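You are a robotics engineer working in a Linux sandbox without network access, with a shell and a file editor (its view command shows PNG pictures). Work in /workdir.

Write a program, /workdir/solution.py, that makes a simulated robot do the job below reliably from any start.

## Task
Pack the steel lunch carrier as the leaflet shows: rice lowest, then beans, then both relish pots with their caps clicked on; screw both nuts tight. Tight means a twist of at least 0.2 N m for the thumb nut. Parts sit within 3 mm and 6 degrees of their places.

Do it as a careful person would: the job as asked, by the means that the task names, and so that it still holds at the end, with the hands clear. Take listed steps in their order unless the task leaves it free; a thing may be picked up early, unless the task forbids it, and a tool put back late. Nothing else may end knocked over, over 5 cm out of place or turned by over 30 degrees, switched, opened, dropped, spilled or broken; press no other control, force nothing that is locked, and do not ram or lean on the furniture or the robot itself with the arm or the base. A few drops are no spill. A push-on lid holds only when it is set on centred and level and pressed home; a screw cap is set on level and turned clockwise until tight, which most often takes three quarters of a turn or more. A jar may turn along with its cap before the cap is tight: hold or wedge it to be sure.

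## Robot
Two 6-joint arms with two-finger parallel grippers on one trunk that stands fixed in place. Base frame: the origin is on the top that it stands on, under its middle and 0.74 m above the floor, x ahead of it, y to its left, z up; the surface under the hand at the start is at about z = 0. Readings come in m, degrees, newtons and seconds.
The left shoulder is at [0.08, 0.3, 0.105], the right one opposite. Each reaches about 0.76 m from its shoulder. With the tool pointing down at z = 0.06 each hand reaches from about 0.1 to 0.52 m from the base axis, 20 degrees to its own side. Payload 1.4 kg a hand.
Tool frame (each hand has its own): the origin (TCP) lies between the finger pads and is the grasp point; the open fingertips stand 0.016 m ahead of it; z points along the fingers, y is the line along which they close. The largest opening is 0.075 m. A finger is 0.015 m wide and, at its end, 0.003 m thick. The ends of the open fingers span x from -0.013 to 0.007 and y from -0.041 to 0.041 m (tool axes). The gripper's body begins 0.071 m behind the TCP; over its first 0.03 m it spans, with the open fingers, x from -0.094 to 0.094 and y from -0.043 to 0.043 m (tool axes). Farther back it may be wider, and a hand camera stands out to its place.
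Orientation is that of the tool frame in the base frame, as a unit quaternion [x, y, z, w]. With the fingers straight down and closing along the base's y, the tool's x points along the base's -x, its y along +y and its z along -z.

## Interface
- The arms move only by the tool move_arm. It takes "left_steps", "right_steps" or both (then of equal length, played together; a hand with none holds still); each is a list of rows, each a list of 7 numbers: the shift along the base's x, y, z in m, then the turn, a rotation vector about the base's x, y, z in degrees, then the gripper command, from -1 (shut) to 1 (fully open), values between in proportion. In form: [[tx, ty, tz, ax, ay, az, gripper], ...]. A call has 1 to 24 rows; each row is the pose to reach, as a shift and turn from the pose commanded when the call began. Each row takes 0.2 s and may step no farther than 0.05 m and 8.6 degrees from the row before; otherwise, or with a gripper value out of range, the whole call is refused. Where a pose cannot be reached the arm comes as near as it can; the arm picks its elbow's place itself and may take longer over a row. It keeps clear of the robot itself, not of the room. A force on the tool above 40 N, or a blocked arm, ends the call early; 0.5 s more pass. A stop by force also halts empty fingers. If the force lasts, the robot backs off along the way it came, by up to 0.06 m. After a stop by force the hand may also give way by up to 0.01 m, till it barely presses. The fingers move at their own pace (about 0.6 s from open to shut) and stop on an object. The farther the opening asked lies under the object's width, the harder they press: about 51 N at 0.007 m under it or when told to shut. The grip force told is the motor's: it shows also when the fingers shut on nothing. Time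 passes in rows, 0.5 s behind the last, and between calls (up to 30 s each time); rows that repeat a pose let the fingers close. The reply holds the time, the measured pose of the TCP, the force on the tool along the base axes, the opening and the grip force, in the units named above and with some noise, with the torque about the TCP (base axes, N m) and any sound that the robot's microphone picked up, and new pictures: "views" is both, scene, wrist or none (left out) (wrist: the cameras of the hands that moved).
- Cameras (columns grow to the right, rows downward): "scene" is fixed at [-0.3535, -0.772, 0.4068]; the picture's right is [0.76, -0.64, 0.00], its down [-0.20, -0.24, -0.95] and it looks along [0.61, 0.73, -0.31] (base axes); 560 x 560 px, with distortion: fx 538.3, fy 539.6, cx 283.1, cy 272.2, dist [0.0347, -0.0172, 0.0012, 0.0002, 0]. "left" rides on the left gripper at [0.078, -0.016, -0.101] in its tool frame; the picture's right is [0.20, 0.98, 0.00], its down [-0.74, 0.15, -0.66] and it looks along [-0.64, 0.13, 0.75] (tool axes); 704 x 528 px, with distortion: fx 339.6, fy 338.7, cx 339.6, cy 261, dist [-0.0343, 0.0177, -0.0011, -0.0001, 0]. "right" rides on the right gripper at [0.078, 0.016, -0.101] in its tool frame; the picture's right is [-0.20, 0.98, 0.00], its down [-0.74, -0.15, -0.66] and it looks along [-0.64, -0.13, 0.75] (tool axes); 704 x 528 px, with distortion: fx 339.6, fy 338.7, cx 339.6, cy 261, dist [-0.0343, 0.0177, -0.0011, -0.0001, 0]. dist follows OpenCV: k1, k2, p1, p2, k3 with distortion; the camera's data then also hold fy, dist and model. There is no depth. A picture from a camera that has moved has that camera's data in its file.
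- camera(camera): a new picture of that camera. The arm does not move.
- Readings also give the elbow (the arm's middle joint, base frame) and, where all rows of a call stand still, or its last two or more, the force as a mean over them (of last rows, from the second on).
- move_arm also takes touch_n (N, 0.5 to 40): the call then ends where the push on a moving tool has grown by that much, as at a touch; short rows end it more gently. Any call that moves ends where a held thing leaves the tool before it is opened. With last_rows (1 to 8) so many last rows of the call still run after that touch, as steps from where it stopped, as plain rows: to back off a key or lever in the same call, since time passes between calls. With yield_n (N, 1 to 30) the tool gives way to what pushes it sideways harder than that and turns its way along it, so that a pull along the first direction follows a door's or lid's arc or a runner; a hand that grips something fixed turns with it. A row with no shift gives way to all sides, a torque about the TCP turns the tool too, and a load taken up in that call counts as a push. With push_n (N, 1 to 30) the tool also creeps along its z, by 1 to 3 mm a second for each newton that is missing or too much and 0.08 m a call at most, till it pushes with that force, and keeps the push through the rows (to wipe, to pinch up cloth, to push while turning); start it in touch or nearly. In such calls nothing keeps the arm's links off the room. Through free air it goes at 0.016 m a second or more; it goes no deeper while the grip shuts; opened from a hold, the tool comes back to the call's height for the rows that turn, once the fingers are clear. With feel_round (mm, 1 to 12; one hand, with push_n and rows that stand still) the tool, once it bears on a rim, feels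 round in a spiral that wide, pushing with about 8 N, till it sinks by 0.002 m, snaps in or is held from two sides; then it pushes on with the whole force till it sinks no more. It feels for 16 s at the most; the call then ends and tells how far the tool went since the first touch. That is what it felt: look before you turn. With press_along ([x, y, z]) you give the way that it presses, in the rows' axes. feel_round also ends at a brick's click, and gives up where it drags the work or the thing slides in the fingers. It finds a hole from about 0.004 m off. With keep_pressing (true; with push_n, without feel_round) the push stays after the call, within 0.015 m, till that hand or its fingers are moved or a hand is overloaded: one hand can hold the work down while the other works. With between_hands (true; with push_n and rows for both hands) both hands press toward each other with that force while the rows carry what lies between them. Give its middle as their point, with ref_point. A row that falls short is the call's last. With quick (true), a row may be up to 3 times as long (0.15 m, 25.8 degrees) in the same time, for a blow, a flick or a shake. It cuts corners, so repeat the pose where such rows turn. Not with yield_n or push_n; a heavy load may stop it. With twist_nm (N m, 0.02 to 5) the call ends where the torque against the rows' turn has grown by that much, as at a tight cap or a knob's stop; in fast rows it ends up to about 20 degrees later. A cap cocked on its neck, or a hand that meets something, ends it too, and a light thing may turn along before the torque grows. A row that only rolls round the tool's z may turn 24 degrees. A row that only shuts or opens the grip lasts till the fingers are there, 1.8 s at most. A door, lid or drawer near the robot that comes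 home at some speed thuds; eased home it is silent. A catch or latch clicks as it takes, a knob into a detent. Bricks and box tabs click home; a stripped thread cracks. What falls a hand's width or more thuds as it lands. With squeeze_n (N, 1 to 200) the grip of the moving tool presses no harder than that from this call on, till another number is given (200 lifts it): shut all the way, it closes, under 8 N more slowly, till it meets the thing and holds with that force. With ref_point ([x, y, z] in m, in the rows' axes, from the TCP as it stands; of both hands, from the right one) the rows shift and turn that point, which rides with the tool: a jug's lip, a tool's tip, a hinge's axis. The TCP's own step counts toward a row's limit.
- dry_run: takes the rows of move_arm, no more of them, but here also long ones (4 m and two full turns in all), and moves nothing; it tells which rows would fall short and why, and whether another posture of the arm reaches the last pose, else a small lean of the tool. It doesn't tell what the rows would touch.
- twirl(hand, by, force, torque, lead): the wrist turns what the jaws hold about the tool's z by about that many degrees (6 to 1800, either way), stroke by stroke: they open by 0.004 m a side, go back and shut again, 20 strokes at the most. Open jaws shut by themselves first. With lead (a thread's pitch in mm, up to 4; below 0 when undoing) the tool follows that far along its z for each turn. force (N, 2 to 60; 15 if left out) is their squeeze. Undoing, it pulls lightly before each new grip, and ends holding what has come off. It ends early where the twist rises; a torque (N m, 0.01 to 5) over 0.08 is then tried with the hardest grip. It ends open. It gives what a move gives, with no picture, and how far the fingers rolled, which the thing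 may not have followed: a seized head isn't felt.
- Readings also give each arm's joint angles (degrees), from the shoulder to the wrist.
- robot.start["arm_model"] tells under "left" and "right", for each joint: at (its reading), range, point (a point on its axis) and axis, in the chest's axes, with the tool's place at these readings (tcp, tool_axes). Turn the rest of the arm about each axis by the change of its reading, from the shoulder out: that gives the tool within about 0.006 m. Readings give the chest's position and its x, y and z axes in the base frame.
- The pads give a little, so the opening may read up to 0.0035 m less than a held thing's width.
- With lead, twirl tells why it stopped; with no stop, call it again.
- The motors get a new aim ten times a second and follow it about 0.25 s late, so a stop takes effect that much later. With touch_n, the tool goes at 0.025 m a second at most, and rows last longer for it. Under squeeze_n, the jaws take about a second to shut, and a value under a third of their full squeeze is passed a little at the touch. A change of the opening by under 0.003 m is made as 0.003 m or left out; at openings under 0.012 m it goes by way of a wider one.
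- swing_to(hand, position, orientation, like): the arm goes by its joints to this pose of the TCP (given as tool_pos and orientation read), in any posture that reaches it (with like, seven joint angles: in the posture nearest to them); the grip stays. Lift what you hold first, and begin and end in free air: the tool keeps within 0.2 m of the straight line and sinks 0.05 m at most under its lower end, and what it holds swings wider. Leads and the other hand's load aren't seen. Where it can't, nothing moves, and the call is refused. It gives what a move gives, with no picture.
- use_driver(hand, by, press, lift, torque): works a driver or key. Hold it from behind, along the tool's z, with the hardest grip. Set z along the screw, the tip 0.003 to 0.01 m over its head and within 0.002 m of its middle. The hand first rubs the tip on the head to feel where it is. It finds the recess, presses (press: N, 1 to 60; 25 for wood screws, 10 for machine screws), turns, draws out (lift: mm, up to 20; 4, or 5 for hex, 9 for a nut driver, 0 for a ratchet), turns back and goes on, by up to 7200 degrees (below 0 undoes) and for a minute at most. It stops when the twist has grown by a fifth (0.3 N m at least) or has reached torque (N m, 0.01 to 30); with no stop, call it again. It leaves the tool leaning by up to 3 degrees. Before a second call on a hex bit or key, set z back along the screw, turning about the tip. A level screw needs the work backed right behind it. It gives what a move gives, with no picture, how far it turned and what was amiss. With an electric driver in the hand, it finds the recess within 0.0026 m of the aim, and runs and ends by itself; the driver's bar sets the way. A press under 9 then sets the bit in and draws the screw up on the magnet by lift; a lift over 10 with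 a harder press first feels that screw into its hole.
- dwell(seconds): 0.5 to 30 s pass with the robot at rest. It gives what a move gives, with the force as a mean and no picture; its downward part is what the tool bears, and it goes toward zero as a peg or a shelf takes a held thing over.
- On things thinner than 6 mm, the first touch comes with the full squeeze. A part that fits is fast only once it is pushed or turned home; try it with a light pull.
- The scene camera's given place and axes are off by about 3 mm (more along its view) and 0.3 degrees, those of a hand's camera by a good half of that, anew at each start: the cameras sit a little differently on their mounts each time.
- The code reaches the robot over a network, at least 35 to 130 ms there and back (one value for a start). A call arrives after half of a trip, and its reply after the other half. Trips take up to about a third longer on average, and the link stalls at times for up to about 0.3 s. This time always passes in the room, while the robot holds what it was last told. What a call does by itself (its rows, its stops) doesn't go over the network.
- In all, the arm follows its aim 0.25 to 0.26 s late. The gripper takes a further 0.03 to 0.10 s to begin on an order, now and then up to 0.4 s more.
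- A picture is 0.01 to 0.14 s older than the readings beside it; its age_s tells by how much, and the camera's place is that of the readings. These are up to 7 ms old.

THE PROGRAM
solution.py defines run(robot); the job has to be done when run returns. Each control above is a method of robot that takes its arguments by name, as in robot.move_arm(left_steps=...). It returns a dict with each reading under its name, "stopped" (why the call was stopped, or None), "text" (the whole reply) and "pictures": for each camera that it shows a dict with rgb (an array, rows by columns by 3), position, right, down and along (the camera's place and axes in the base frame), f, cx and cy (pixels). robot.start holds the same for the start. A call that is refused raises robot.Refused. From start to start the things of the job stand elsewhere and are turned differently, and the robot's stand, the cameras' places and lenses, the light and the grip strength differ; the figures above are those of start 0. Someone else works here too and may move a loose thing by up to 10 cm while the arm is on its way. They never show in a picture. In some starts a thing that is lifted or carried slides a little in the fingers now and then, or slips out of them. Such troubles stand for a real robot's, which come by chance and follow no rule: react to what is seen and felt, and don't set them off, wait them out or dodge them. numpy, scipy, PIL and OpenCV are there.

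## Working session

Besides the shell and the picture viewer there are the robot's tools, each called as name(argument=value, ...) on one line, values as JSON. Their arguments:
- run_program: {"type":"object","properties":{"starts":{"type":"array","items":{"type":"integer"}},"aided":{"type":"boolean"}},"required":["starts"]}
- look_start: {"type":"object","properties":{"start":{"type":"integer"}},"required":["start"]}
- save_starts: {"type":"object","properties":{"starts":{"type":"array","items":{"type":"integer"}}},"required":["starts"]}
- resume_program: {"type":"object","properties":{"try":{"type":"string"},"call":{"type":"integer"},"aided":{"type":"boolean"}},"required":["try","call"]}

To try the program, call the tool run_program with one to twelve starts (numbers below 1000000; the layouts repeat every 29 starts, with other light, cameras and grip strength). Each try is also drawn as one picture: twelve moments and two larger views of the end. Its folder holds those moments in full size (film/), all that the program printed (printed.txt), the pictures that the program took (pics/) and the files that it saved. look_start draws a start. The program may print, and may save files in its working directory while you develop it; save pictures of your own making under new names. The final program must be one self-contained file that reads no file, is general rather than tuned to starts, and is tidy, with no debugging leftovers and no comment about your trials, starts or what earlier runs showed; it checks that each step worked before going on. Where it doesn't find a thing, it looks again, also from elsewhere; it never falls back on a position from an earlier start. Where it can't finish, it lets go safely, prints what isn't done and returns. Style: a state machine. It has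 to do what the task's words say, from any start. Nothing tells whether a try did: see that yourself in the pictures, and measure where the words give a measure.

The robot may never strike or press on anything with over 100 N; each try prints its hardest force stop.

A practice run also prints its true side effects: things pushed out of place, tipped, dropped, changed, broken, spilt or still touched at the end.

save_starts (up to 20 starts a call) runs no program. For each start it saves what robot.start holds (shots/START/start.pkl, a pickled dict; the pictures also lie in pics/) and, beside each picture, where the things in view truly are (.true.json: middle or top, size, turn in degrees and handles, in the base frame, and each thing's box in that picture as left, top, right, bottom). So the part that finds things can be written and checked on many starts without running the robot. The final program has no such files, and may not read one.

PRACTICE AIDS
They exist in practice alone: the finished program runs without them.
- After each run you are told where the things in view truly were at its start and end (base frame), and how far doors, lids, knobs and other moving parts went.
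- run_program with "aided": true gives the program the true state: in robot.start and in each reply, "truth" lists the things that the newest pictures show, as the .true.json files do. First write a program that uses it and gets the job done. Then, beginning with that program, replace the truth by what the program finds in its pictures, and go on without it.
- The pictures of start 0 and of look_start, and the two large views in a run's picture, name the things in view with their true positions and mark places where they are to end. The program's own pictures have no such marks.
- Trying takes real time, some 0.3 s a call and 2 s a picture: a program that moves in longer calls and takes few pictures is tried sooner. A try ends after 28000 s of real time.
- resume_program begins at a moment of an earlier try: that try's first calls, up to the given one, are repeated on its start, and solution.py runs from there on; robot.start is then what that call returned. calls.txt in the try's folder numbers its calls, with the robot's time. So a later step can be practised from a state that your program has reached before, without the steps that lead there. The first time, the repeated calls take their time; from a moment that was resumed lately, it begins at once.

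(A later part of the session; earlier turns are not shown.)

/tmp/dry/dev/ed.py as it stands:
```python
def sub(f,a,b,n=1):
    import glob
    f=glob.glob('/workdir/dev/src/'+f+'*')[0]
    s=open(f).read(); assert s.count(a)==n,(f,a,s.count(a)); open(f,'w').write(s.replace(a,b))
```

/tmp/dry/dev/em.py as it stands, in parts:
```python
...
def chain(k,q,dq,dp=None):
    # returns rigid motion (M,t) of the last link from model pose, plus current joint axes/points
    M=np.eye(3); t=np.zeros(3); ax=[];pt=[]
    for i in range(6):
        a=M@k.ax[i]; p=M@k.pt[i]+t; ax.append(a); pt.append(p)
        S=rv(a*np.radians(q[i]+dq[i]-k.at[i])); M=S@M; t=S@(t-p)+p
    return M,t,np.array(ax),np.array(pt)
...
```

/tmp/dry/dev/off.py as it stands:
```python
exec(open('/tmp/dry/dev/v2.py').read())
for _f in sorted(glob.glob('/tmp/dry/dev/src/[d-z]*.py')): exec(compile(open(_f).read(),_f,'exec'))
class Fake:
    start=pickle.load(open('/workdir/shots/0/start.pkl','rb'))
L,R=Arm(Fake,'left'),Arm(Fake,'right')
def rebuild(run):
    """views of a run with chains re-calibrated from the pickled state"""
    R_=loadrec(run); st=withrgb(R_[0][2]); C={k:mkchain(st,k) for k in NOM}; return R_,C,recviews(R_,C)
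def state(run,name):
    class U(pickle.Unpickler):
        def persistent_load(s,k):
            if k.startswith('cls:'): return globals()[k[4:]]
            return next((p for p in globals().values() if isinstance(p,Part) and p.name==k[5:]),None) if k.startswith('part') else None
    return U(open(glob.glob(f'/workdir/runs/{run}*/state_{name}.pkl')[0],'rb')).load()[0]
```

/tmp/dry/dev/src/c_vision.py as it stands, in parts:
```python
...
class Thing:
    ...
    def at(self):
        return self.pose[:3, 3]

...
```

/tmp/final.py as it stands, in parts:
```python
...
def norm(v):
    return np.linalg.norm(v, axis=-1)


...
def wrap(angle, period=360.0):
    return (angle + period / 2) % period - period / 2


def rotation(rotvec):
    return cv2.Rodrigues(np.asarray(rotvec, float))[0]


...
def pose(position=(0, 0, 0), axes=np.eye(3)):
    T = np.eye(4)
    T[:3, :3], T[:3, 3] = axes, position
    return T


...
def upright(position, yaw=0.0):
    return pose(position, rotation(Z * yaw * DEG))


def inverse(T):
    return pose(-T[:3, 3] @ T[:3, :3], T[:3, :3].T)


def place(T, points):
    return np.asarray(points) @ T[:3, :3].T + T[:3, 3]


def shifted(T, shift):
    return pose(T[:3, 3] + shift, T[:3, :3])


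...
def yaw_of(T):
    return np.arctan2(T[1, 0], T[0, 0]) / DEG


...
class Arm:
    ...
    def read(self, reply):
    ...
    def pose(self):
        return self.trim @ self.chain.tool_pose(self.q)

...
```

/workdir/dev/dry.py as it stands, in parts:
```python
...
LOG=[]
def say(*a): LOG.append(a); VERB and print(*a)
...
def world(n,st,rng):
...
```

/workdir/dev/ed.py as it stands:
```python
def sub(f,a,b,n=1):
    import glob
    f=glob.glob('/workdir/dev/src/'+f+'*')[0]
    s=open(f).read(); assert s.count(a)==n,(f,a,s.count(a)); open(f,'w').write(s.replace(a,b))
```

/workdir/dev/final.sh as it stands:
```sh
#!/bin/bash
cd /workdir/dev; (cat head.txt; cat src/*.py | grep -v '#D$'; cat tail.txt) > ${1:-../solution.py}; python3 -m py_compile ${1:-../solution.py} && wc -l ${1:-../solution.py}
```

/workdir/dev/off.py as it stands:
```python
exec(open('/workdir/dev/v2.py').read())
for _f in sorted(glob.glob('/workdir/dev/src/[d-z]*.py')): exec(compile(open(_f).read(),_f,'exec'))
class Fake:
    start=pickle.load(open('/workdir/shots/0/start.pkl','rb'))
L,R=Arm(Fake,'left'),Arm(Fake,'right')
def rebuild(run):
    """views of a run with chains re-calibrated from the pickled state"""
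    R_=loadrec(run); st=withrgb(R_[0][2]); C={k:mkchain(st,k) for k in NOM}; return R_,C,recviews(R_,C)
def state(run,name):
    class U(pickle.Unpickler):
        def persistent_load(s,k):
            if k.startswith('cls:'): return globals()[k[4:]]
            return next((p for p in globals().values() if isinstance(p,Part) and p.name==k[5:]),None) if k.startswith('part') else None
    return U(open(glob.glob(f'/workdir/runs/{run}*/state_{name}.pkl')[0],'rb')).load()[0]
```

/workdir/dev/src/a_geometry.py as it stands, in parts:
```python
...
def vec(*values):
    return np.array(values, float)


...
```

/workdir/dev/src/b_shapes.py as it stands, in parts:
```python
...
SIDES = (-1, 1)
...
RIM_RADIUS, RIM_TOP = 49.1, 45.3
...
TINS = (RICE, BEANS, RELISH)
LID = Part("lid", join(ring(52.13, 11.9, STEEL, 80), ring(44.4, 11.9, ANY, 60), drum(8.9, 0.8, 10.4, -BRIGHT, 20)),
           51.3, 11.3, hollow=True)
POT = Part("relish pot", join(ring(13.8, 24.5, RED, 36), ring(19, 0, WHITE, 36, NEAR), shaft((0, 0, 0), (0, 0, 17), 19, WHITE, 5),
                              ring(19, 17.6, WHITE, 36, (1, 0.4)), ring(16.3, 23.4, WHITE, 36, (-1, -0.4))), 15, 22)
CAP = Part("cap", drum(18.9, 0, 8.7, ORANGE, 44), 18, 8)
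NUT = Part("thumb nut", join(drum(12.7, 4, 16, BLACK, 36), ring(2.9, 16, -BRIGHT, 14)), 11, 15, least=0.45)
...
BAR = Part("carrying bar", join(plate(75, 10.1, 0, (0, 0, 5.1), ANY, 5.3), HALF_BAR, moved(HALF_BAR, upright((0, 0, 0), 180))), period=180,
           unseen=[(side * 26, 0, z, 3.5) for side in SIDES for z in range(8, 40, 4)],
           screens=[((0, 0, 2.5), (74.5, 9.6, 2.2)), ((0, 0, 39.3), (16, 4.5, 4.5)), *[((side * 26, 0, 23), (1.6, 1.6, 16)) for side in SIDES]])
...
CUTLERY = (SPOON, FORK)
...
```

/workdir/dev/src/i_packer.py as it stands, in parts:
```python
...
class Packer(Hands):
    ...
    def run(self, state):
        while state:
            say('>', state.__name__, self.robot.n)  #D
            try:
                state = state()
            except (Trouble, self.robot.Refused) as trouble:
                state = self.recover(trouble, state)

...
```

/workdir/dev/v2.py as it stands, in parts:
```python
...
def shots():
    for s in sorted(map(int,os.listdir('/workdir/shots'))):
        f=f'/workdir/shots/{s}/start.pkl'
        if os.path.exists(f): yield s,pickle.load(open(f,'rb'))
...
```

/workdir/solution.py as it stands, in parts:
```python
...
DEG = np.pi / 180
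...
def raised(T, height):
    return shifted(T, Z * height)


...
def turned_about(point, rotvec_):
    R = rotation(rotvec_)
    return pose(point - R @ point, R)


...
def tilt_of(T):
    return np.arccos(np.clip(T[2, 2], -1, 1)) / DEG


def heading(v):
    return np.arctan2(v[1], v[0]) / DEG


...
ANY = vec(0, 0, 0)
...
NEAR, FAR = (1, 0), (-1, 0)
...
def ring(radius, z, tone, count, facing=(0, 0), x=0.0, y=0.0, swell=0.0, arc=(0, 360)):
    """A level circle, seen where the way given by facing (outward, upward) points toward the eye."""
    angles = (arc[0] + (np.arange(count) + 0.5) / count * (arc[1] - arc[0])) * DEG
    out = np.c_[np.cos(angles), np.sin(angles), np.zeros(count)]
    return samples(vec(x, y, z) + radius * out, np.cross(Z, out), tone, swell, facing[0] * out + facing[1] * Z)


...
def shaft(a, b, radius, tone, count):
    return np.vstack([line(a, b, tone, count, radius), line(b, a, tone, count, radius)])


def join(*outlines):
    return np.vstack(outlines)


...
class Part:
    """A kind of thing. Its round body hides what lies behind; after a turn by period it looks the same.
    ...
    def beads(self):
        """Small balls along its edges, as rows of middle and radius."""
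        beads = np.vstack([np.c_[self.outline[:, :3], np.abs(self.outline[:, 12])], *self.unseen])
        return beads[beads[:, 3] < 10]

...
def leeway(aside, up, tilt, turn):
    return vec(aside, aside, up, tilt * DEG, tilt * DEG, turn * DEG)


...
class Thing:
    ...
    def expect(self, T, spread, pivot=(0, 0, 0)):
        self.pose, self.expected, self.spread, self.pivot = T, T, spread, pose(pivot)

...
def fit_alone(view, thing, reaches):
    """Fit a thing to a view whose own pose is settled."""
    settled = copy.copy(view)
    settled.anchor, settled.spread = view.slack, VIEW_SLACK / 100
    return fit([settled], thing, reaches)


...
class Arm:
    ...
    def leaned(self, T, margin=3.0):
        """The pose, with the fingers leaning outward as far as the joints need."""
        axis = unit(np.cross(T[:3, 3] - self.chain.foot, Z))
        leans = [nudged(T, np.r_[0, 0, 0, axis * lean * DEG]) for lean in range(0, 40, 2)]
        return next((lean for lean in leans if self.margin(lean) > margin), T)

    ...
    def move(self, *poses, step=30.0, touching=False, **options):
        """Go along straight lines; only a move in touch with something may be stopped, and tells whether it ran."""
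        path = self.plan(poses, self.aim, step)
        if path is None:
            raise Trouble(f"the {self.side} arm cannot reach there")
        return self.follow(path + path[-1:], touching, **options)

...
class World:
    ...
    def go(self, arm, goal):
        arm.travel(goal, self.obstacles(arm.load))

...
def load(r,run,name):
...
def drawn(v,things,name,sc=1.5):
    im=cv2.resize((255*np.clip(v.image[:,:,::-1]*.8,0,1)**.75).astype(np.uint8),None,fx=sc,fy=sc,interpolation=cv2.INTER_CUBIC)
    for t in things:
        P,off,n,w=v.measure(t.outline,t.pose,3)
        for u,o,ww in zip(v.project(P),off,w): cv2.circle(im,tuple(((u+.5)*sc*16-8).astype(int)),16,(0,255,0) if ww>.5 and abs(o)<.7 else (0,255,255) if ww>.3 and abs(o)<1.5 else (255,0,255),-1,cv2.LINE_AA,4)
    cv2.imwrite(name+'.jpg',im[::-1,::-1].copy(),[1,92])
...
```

```bash
cd /workdir/dev; cat > e1.py <<'EOF'
from ed import sub
sub('b_','RIM_RADIUS, RIM_TOP = 49.1, 45.3','RIM_RADIUS = 49.1')
sub('i_','''            except (Trouble, self.robot.Refused) as trouble:
''','''            except Exception as trouble:
                say(__import__('traceback').format_exc()) if not isinstance(trouble, Trouble) else 0  #D
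''')
sub('i_','''        """The state that mends a trouble."""''','''        """The state that mends a trouble; a refused call or a fit that breaks down counts as one."""''')
EOF
python3 e1.py; cat > drym.py <<'EOF'
LIB=1
exec(open('/workdir/dev/dry.py').read())
import io,contextlib
from collections import Counter
S=dict(shots()); K=int(os.environ.get('K',3))
RAD={LID:52.2,POT:19,CAP:19,NUT:13}
def foot(t):
    if t.part in TINS: return [(t.at[:2],50.5)]+[(place(t.pose,(s*64,0,0))[:2],8) for s in SIDES]
    if t.part is BAR: return [(place(t.pose,(x,0,0))[:2],11) for x in range(-66,67,11)]
    if t.part in CUTLERY: return [(t.at[:2],25)]
    return [(t.at[:2],RAD[t.part])]
def cp(W):
    memo={id(p):p for p in globals().values() if isinstance(p,Part)}; memo[id(W.robot)]=W.robot
    return copy.deepcopy(W,memo)
for n in map(int,sys.argv[1:]):
    rng=np.random.default_rng(n); W=world(n,S[n],rng); steps=W.steps
    bar=next(t for t in W.things if t.part is BAR); tray=upright(bar.at,wrap(yaw_of(bar.pose)+90,180)-90)@pose((45,-45,0))
    for k,step in enumerate(steps[:13]):
        W.steps=steps[:k+1]
        for _ in range(K if step.side=='right' else max(K//2,1)):
            V=cp(W); c=[t for t in V.things if t.part is step.part and t not in V.packed]; t=c[rng.integers(len(c))]; T0=t.pose
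            for _ in range(300):
                t.pose=shifted(T0,rotation(Z*rng.uniform(0,6.3))@X*rng.uniform(25,100))
                if step.side=='left': on=all(abs(p[0]-275)<155-r*.6 and abs(p[1]-314)<192-r*.6 for p,r in foot(t))
                else: on=all((np.abs(place(inverse(tray),(*p,0))[:2])<vec(125,120)-r).all() for p,r in foot(t))
                if on and all(norm(p-q)>r+s+4 for o in V.things if o is not t and o not in V.packed for p,r in foot(t) for q,s in foot(o)): break
            else: continue
            if len(c)>1 and (k in (6,8,12) or rng.random()<.5): pass
            V.steps[k].thing=t; at=t.at.round(); out=io.StringIO(); LOG.clear()
            V.troubles=0
            with contextlib.redirect_stdout(out): V.run(V.next_step)
            msg={a[:60]:v for a,v in Counter(out.getvalue().split('\n')).items() if a and 'is packed' not in a}
            g=[round(float(a[2]),1) for a in LOG if a[0]=='  grasp']
            if msg or min(g)<2.5: print(n,step.name,at[:2],g,'aside',sum(a[0]=='  spot' for a in LOG),msg,flush=True)
            else: print('ok',step.part.name,sum(a[0]=='  spot' for a in LOG),flush=True)
        with contextlib.redirect_stdout(io.StringIO()): W.run(W.next_step)
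EOF
ls ../shots | tr '\n' ' '; (K=4 timeout 560 python3 drym.py 0 3 5 7 9 > /tmp/m1.txt 2>&1 & K=4 timeout 560 python3 drym.py 11 13 15 18 20 > /tmp/m2.txt 2>&1; wait); cat /tmp/m1.txt /tmp/m2.txt | grep ^ok | sort | uniq -c; cat /tmp/m1.txt /tmp/m2.txt | grep -v ^ok | cut -c1-230 | head -50
```

```text
0 1 10 11 12 13 14 15 17 18 19 2 20 21 22 23 24 25 26 27 28 3 4 5 6 7 8 9      10 ok bean tin 0
     18 ok cap 0
     13 ok cap 1
      9 ok carrying bar 0
      3 ok carrying bar 1
     26 ok lid 0
     11 ok relish pot 0
     21 ok relish pot 1
      8 ok relish tin 0
      2 ok relish tin 1
      9 ok rice tin 0
      1 ok rice tin 1
     14 ok thumb nut 0
     10 ok thumb nut 1
3 left relish pot [ 160. -252.] [2.4, 8.6] aside 1 {}
3 cap of the left relish pot [ 177. -214.] [2.6, 2.6, 2.6, 2.6, 2.6, 2.6, 2.6, 2.6, 2.6, 2.6, 2.6, 2.6, 2.6, 2.6, 2.6, 2.6, 2.6, 2.6, 2.6, 2.6, 2.6] aside 0 {'cap of the left relish pot: the right arm has no free way th': 21, 'Not
```

```bash
cd /workdir/dev; sed -i 's/^            if msg or min(g)<2.5:/            if len(msg)>1 and os.environ.get("DBG"): pickle.dump(0,open("\/tmp\/x","wb")); print(*LOG[:14],sep="\\n"); exec(os.environ["DBG"]); sys.exit()\n            if msg or min(g)<2.5:/' drym.py; K=4 DBG='
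a=V.arm; print([(x.part.name,x.at.round()) for x in V.things if x.at[1]<0 and x not in V.packed]); print("at",a.pose[:3,3].round(),a.q/DEG, a.gaps(a.pose,a.q,V.obstacles()))
g=a.eased(raised(t.pose@V.hand,30)); q=a.solve(g); print("goal",g[:3,3].round(),q/DEG,a.gaps(g,q,V.obstacles()), a.opening,a.width)
for u in (0,.5): print([c for c,_ in a.exits(q,u,lambda q:(a.gaps(a.chain.tool_pose(q),q,V.obstacles())>=a.BERTHS[2]).all())])
' python3 drym.py 3 2>&1 | grep -v ^ok | cut -c1-260
```

```text
3 left relish pot [ 160. -252.] [2.4, 8.6] aside 1 {}
('>', 'next_step', 417)
('=====', 'cap of the left relish pot')
('>', 'start_over', 417)
('>', 'choose', 417)
('  suited', [(5.5, 32), (np.float64(5.4), 26), (np.float64(-3.6), 3), (np.float64(-3.9), 8)])
('  grasp', 'cap', np.float64(2.5657209788443103), array([ 177.04, -213.79,    8.  ]), 'pitch', np.float64(32.0), 'yaw', np.float64(-53.0))
('>', 'pick', 417)
('  shut', np.float64(36.5), 0.1, array([-0., -0., -0., -0.,  0., -0.]))
('>', 'carry', 420)
('  carry', np.float64(7.270891673965312))
('TROUBLE', Trouble('the right arm has no free way there'), 420)
('>', 'start_over', 420)
('>', 'put_back', 420)
('>', 'choose', 425)
[('carrying bar', array([ 294., -273.,    8.])), ('spoon', array([ 323., -363.,    8.])), ('fork', array([ 323., -413.,    8.])), ('cap', array([ 177., -214.,    8.])), ('thumb nut', array([ 163., -401.,    8.])), ('cap', array([ 232., -295.,    8.])), ('thumb
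at [ 240. -330.  195.] [ -9.24 -23.61 106.36  83.75  90.65   0.83] [ 50.    54.2  170.51  25.  ]
goal [ 177. -203.   56.] [ 57.26 -18.76 136.38  80.46 120.18 113.53] [ 1.9  10.7  32.07 25.  ] 45 45
[0]
[0]
```

```bash
cd /workdir/dev; cat > e1.py <<'EOF'
from ed import sub
sub('i_','''            self.failed.append(self.step.thing.pose @ self.hand)
''','''            self.failed.append(self.step.thing.pose @ self.hand)
        if state in (self.carry, self.put_aside):
            self.failed.append(self.origin @ self.hand)
''')
sub('i_','''        self.hand = self.origin = self.aside = self.spot = self.arc = None
''','''        self.hand = self.origin = self.spot = np.eye(4)
        self.aside = self.arc = None
''')
EOF
python3 e1.py; (K=4 timeout 570 python3 drym.py 3 1 2 4 6 8 10 > /tmp/m1.txt 2>&1 & K=4 timeout 570 python3 drym.py 12 14 17 19 21 22 23 > /tmp/m2.txt 2>&1; wait); cat /tmp/m1.txt /tmp/m2.txt | grep -c ^ok; cat /tmp/m1.txt /tmp/m2.txt | grep -v ^ok | cut -c1-330 | head -50
```

```text
140
3 left relish pot [ 160. -252.] [2.4, 8.6] aside 1 {}
3 cap of the left relish pot [ 177. -214.] [2.6, 8.9, 8.7] aside 1 {'cap of the left relish pot: the right arm has no free way th': 1}
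12 left relish pot [ 183. -212.] [6.2, 3.7] aside 0 {'left relish pot: the right arm has no free way there': 1}
```

```bash
cd /workdir/dev; ./final.sh /tmp/final.py; awk 'length>135{print FILENAME": "FNR": "$0}' src/*.py | grep -v '#D$'; awk 'length>130' /tmp/final.py | wc -l
```

```text
1908 /tmp/final.py
src/b_shapes.py: 140:     return Part(name, join(shaft((0, 0, 44), (0, 0, 74), 4.8, tone, 14), ring(3.6, 76.4, tone, 16, FAR, swell=1), *neck, head), period=180,
src/b_shapes.py: 158:                 ring(3.59, 5.1, ANY, 18, x=ROD_X), ring(2.58, 5.1, ANY, 12, (1, -0.5), x=26), shaft((26, 0, 18), (26, 0, 29), 3, ANY, 3))
src/b_shapes.py: 159: BAR = Part("carrying bar", join(plate(75, 10.1, 0, (0, 0, 5.1), ANY, 5.3), HALF_BAR, moved(HALF_BAR, upright((0, 0, 0), 180))), period=180,
src/b_shapes.py: 161:            screens=[((0, 0, 2.5), (74.5, 9.6, 2.2)), ((0, 0, 39.3), (16, 4.5, 4.5)), *[((side * 26, 0, 23), (1.6, 1.6, 16)) for side in SIDES]])
src/f_world.py: 31:         clouds = [np.c_[place(thing.pose, thing.part.beads[:, :3]), thing.part.beads[:, 3]] for thing in self.things if thing not in but]
src/h_hands.py: 29:         firm, slid = (leeway(0.5, 0.7, 0.5, 0.3), leeway(1, 5, 6, 0.3)) if load.part in CUTLERY else (leeway(0.7, 0.7, 0.7, 1.5), leeway(4, 4, 6, 4))
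src/h_hands.py: 45:         thing.expect(thing.pose, leeway(3, 0.1, 0.05, 8 if thing.part in CUTLERY else 2) if tilt_of(thing.pose) < 0.5 else leeway(3, 2, 2, 2))
src/h_hands.py: 111:             quality, carrier = max([(fit_alone(view, seen, self.NEARING), seen) for seen in found], key=lambda option: option[0], default=(0, None))
src/h_hands.py: 179:         above = [((*thing.at[:2] + shift, 170), heading(thing.at - arm.chain.foot), 0) for shift in (vec(20, 0), vec(0, 60), vec(0, -60))]
src/i_packer.py: 136:         seated, astray = (leeway(0.7, 1, 1, 3), leeway(1, 4, 4, 4)) if thing.part in (NUT, *CUTLERY) else (leeway(1.5, 1, 1, 0.3), leeway(4, 4, 4, 4))
src/i_packer.py: 256:             arm.move(above, arm.leaned(shifted(above, 22 * above[:3, 1] * -np.sign(arm.chain.mount[1, 3]) + 20 * np.cross(Z, above[:3, 1]))), step=15)
src/i_packer.py: 324:             self.go(arm, arm.leaned(turned_about(thing.at, Z * 25 * DEG * np.sign(arm.q[5] * arm.chain.axes[0, 2])) @ raised(arm.pose, 15)))
src/i_packer.py: 400:         """Turn the nut by small steps until it bears the twist beyond the arm's own friction; a push keeps the carrier from turning along."""
19
```

```bash
cd /workdir/dev; cat > e1.py <<'EOF'
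from ed import sub
sub('b_','''    return Part(name, join(shaft((0, 0, 44), (0, 0, 74), 4.8, tone, 14), ring(3.6, 76.4, tone, 16, FAR, swell=1), *neck, head), period=180,
''','''    handle = join(shaft((0, 0, 44), (0, 0, 74), 4.8, tone, 14), ring(3.6, 76.4, tone, 16, FAR, swell=1))
    return Part(name, join(handle, *neck, head), period=180,
''')
sub('b_','''ring(2.58, 5.1, ANY, 12, (1, -0.5), x=26), shaft((26''','''ring(2.58, 5.1, ANY, 12, (1, -0.5), x=26),
                shaft((26''')
sub('b_',''' 180))), period=180,
           unseen=''',''' 180))),
           period=180, unseen=''')
sub('b_','''(16, 4.5, 4.5)), *[((side''','''(16, 4.5, 4.5)),
                    *[((side''')
sub('f_','''thing.part.beads[:, 3]] for thing in self.things if thing not in but]''','''thing.part.beads[:, 3]]
                  for thing in self.things if thing not in but]''')
sub('h_','''        firm, slid = (leeway(0.5, 0.7, 0.5, 0.3), leeway(1, 5, 6, 0.3)) if load.part in CUTLERY else (leeway(0.7, 0.7, 0.7, 1.5), leeway(4, 4, 6, 4))
''','''        if load.part in CUTLERY:
            firm, slid = leeway(0.5, 0.7, 0.5, 0.3), leeway(1, 5, 6, 0.3)
        else:
            firm, slid = leeway(0.7, 0.7, 0.7, 1.5), leeway(4, 4, 6, 4)
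''')
sub('h_','''        thing.expect(thing.pose, leeway(3, 0.1, 0.05, 8 if thing.part in CUTLERY else 2) if tilt_of(thing.pose) < 0.5 else leeway(3, 2, 2, 2))
''','''        standing = leeway(3, 0.1, 0.05, 8 if thing.part in CUTLERY else 2)
        thing.expect(thing.pose, standing if tilt_of(thing.pose) < 0.5 else leeway(3, 2, 2, 2))
''')
sub('h_','''            quality, carrier = max([(fit_alone(view, seen, self.NEARING), seen) for seen in found], key=lambda option: option[0], default=(0, None))
''','''            fits = [(fit_alone(view, seen, self.NEARING), seen) for seen in found]
            quality, carrier = max(fits, key=lambda option: option[0], default=(0, None))
''')
sub('h_','''heading(thing.at - arm.chain.foot), 0) for shift in''','''heading(thing.at - arm.chain.foot), 0)
                 for shift in''')
sub('i_','''        seated, astray = (leeway(0.7, 1, 1, 3), leeway(1, 4, 4, 4)) if thing.part in (NUT, *CUTLERY) else (leeway(1.5, 1, 1, 0.3), leeway(4, 4, 4, 4))
''','''        if thing.part in (NUT, *CUTLERY):
            seated, astray = leeway(0.7, 1, 1, 3), leeway(1, 4, 4, 4)
        else:
            seated, astray = leeway(1.5, 1, 1, 0.3), leeway(4, 4, 4, 4)
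''')
sub('i_','''            arm.move(above, arm.leaned(shifted(above, 22 * above[:3, 1] * -np.sign(arm.chain.mount[1, 3]) + 20 * np.cross(Z, above[:3, 1]))), step=15)
''','''            aside = 22 * above[:3, 1] * -np.sign(arm.chain.mount[1, 3]) + 20 * np.cross(Z, above[:3, 1])
            arm.move(above, arm.leaned(shifted(above, aside)), step=15)
''')
sub('i_','''            self.go(arm, arm.leaned(turned_about(thing.at, Z * 25 * DEG * np.sign(arm.q[5] * arm.chain.axes[0, 2])) @ raised(arm.pose, 15)))
''','''            unwound = turned_about(thing.at, Z * 25 * DEG * np.sign(arm.q[5] * arm.chain.axes[0, 2]))
            self.go(arm, arm.leaned(unwound @ raised(arm.pose, 15)))
''')
sub('i_','''until it bears the twist beyond the arm's own friction; a push keeps the carrier from turning along."""''','''until it bears the twist beyond the arm's own friction.

        A push on it keeps the carrier from turning along.
        """''')
EOF
python3 e1.py; ./final.sh; grep -c "say(\|drawn(\|open(\|truth" ../solution.py; grep -n "#" ../solution.py | grep -v -- "-----" | head; tail -12 ../solution.py; python3 dry.py 3 | cut -c1-200
```

```text
1926 ../solution.py
0
208:# An outline has a row for each sample: point, tangent, the way it faces, tone and tube radius.
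209:# The inside lies left of the tangent; the tone is the colour step from outside to inside.
281:# Each stands on its origin; x runs along its ears, rods, holes or flat side.
1556:    # ---- helpers
1610:    # ---- states: the survey and the choice of a step
1642:    # ---- states: taking a thing
1691:    # ---- states: setting it in
1795:    # ---- states: the nuts
1872:    # ---- states: mending and ending
    def finish(self):
        self.rest(self.arm)
        return self.report

    def report(self):
        missing = [step.name for step in self.steps if not step.done]
        print("Not done: " + ", ".join(missing) if missing else "The lunch carrier is packed.")


def run(robot):
    packer = Packer(robot)
    packer.run(packer.survey_all)
3 [184. -67.] -105 55s narrow [6] aside 1 arc [100, 75] [(4.0, 'thumb nut'), (4.0, 'spoon')] [] {}
```

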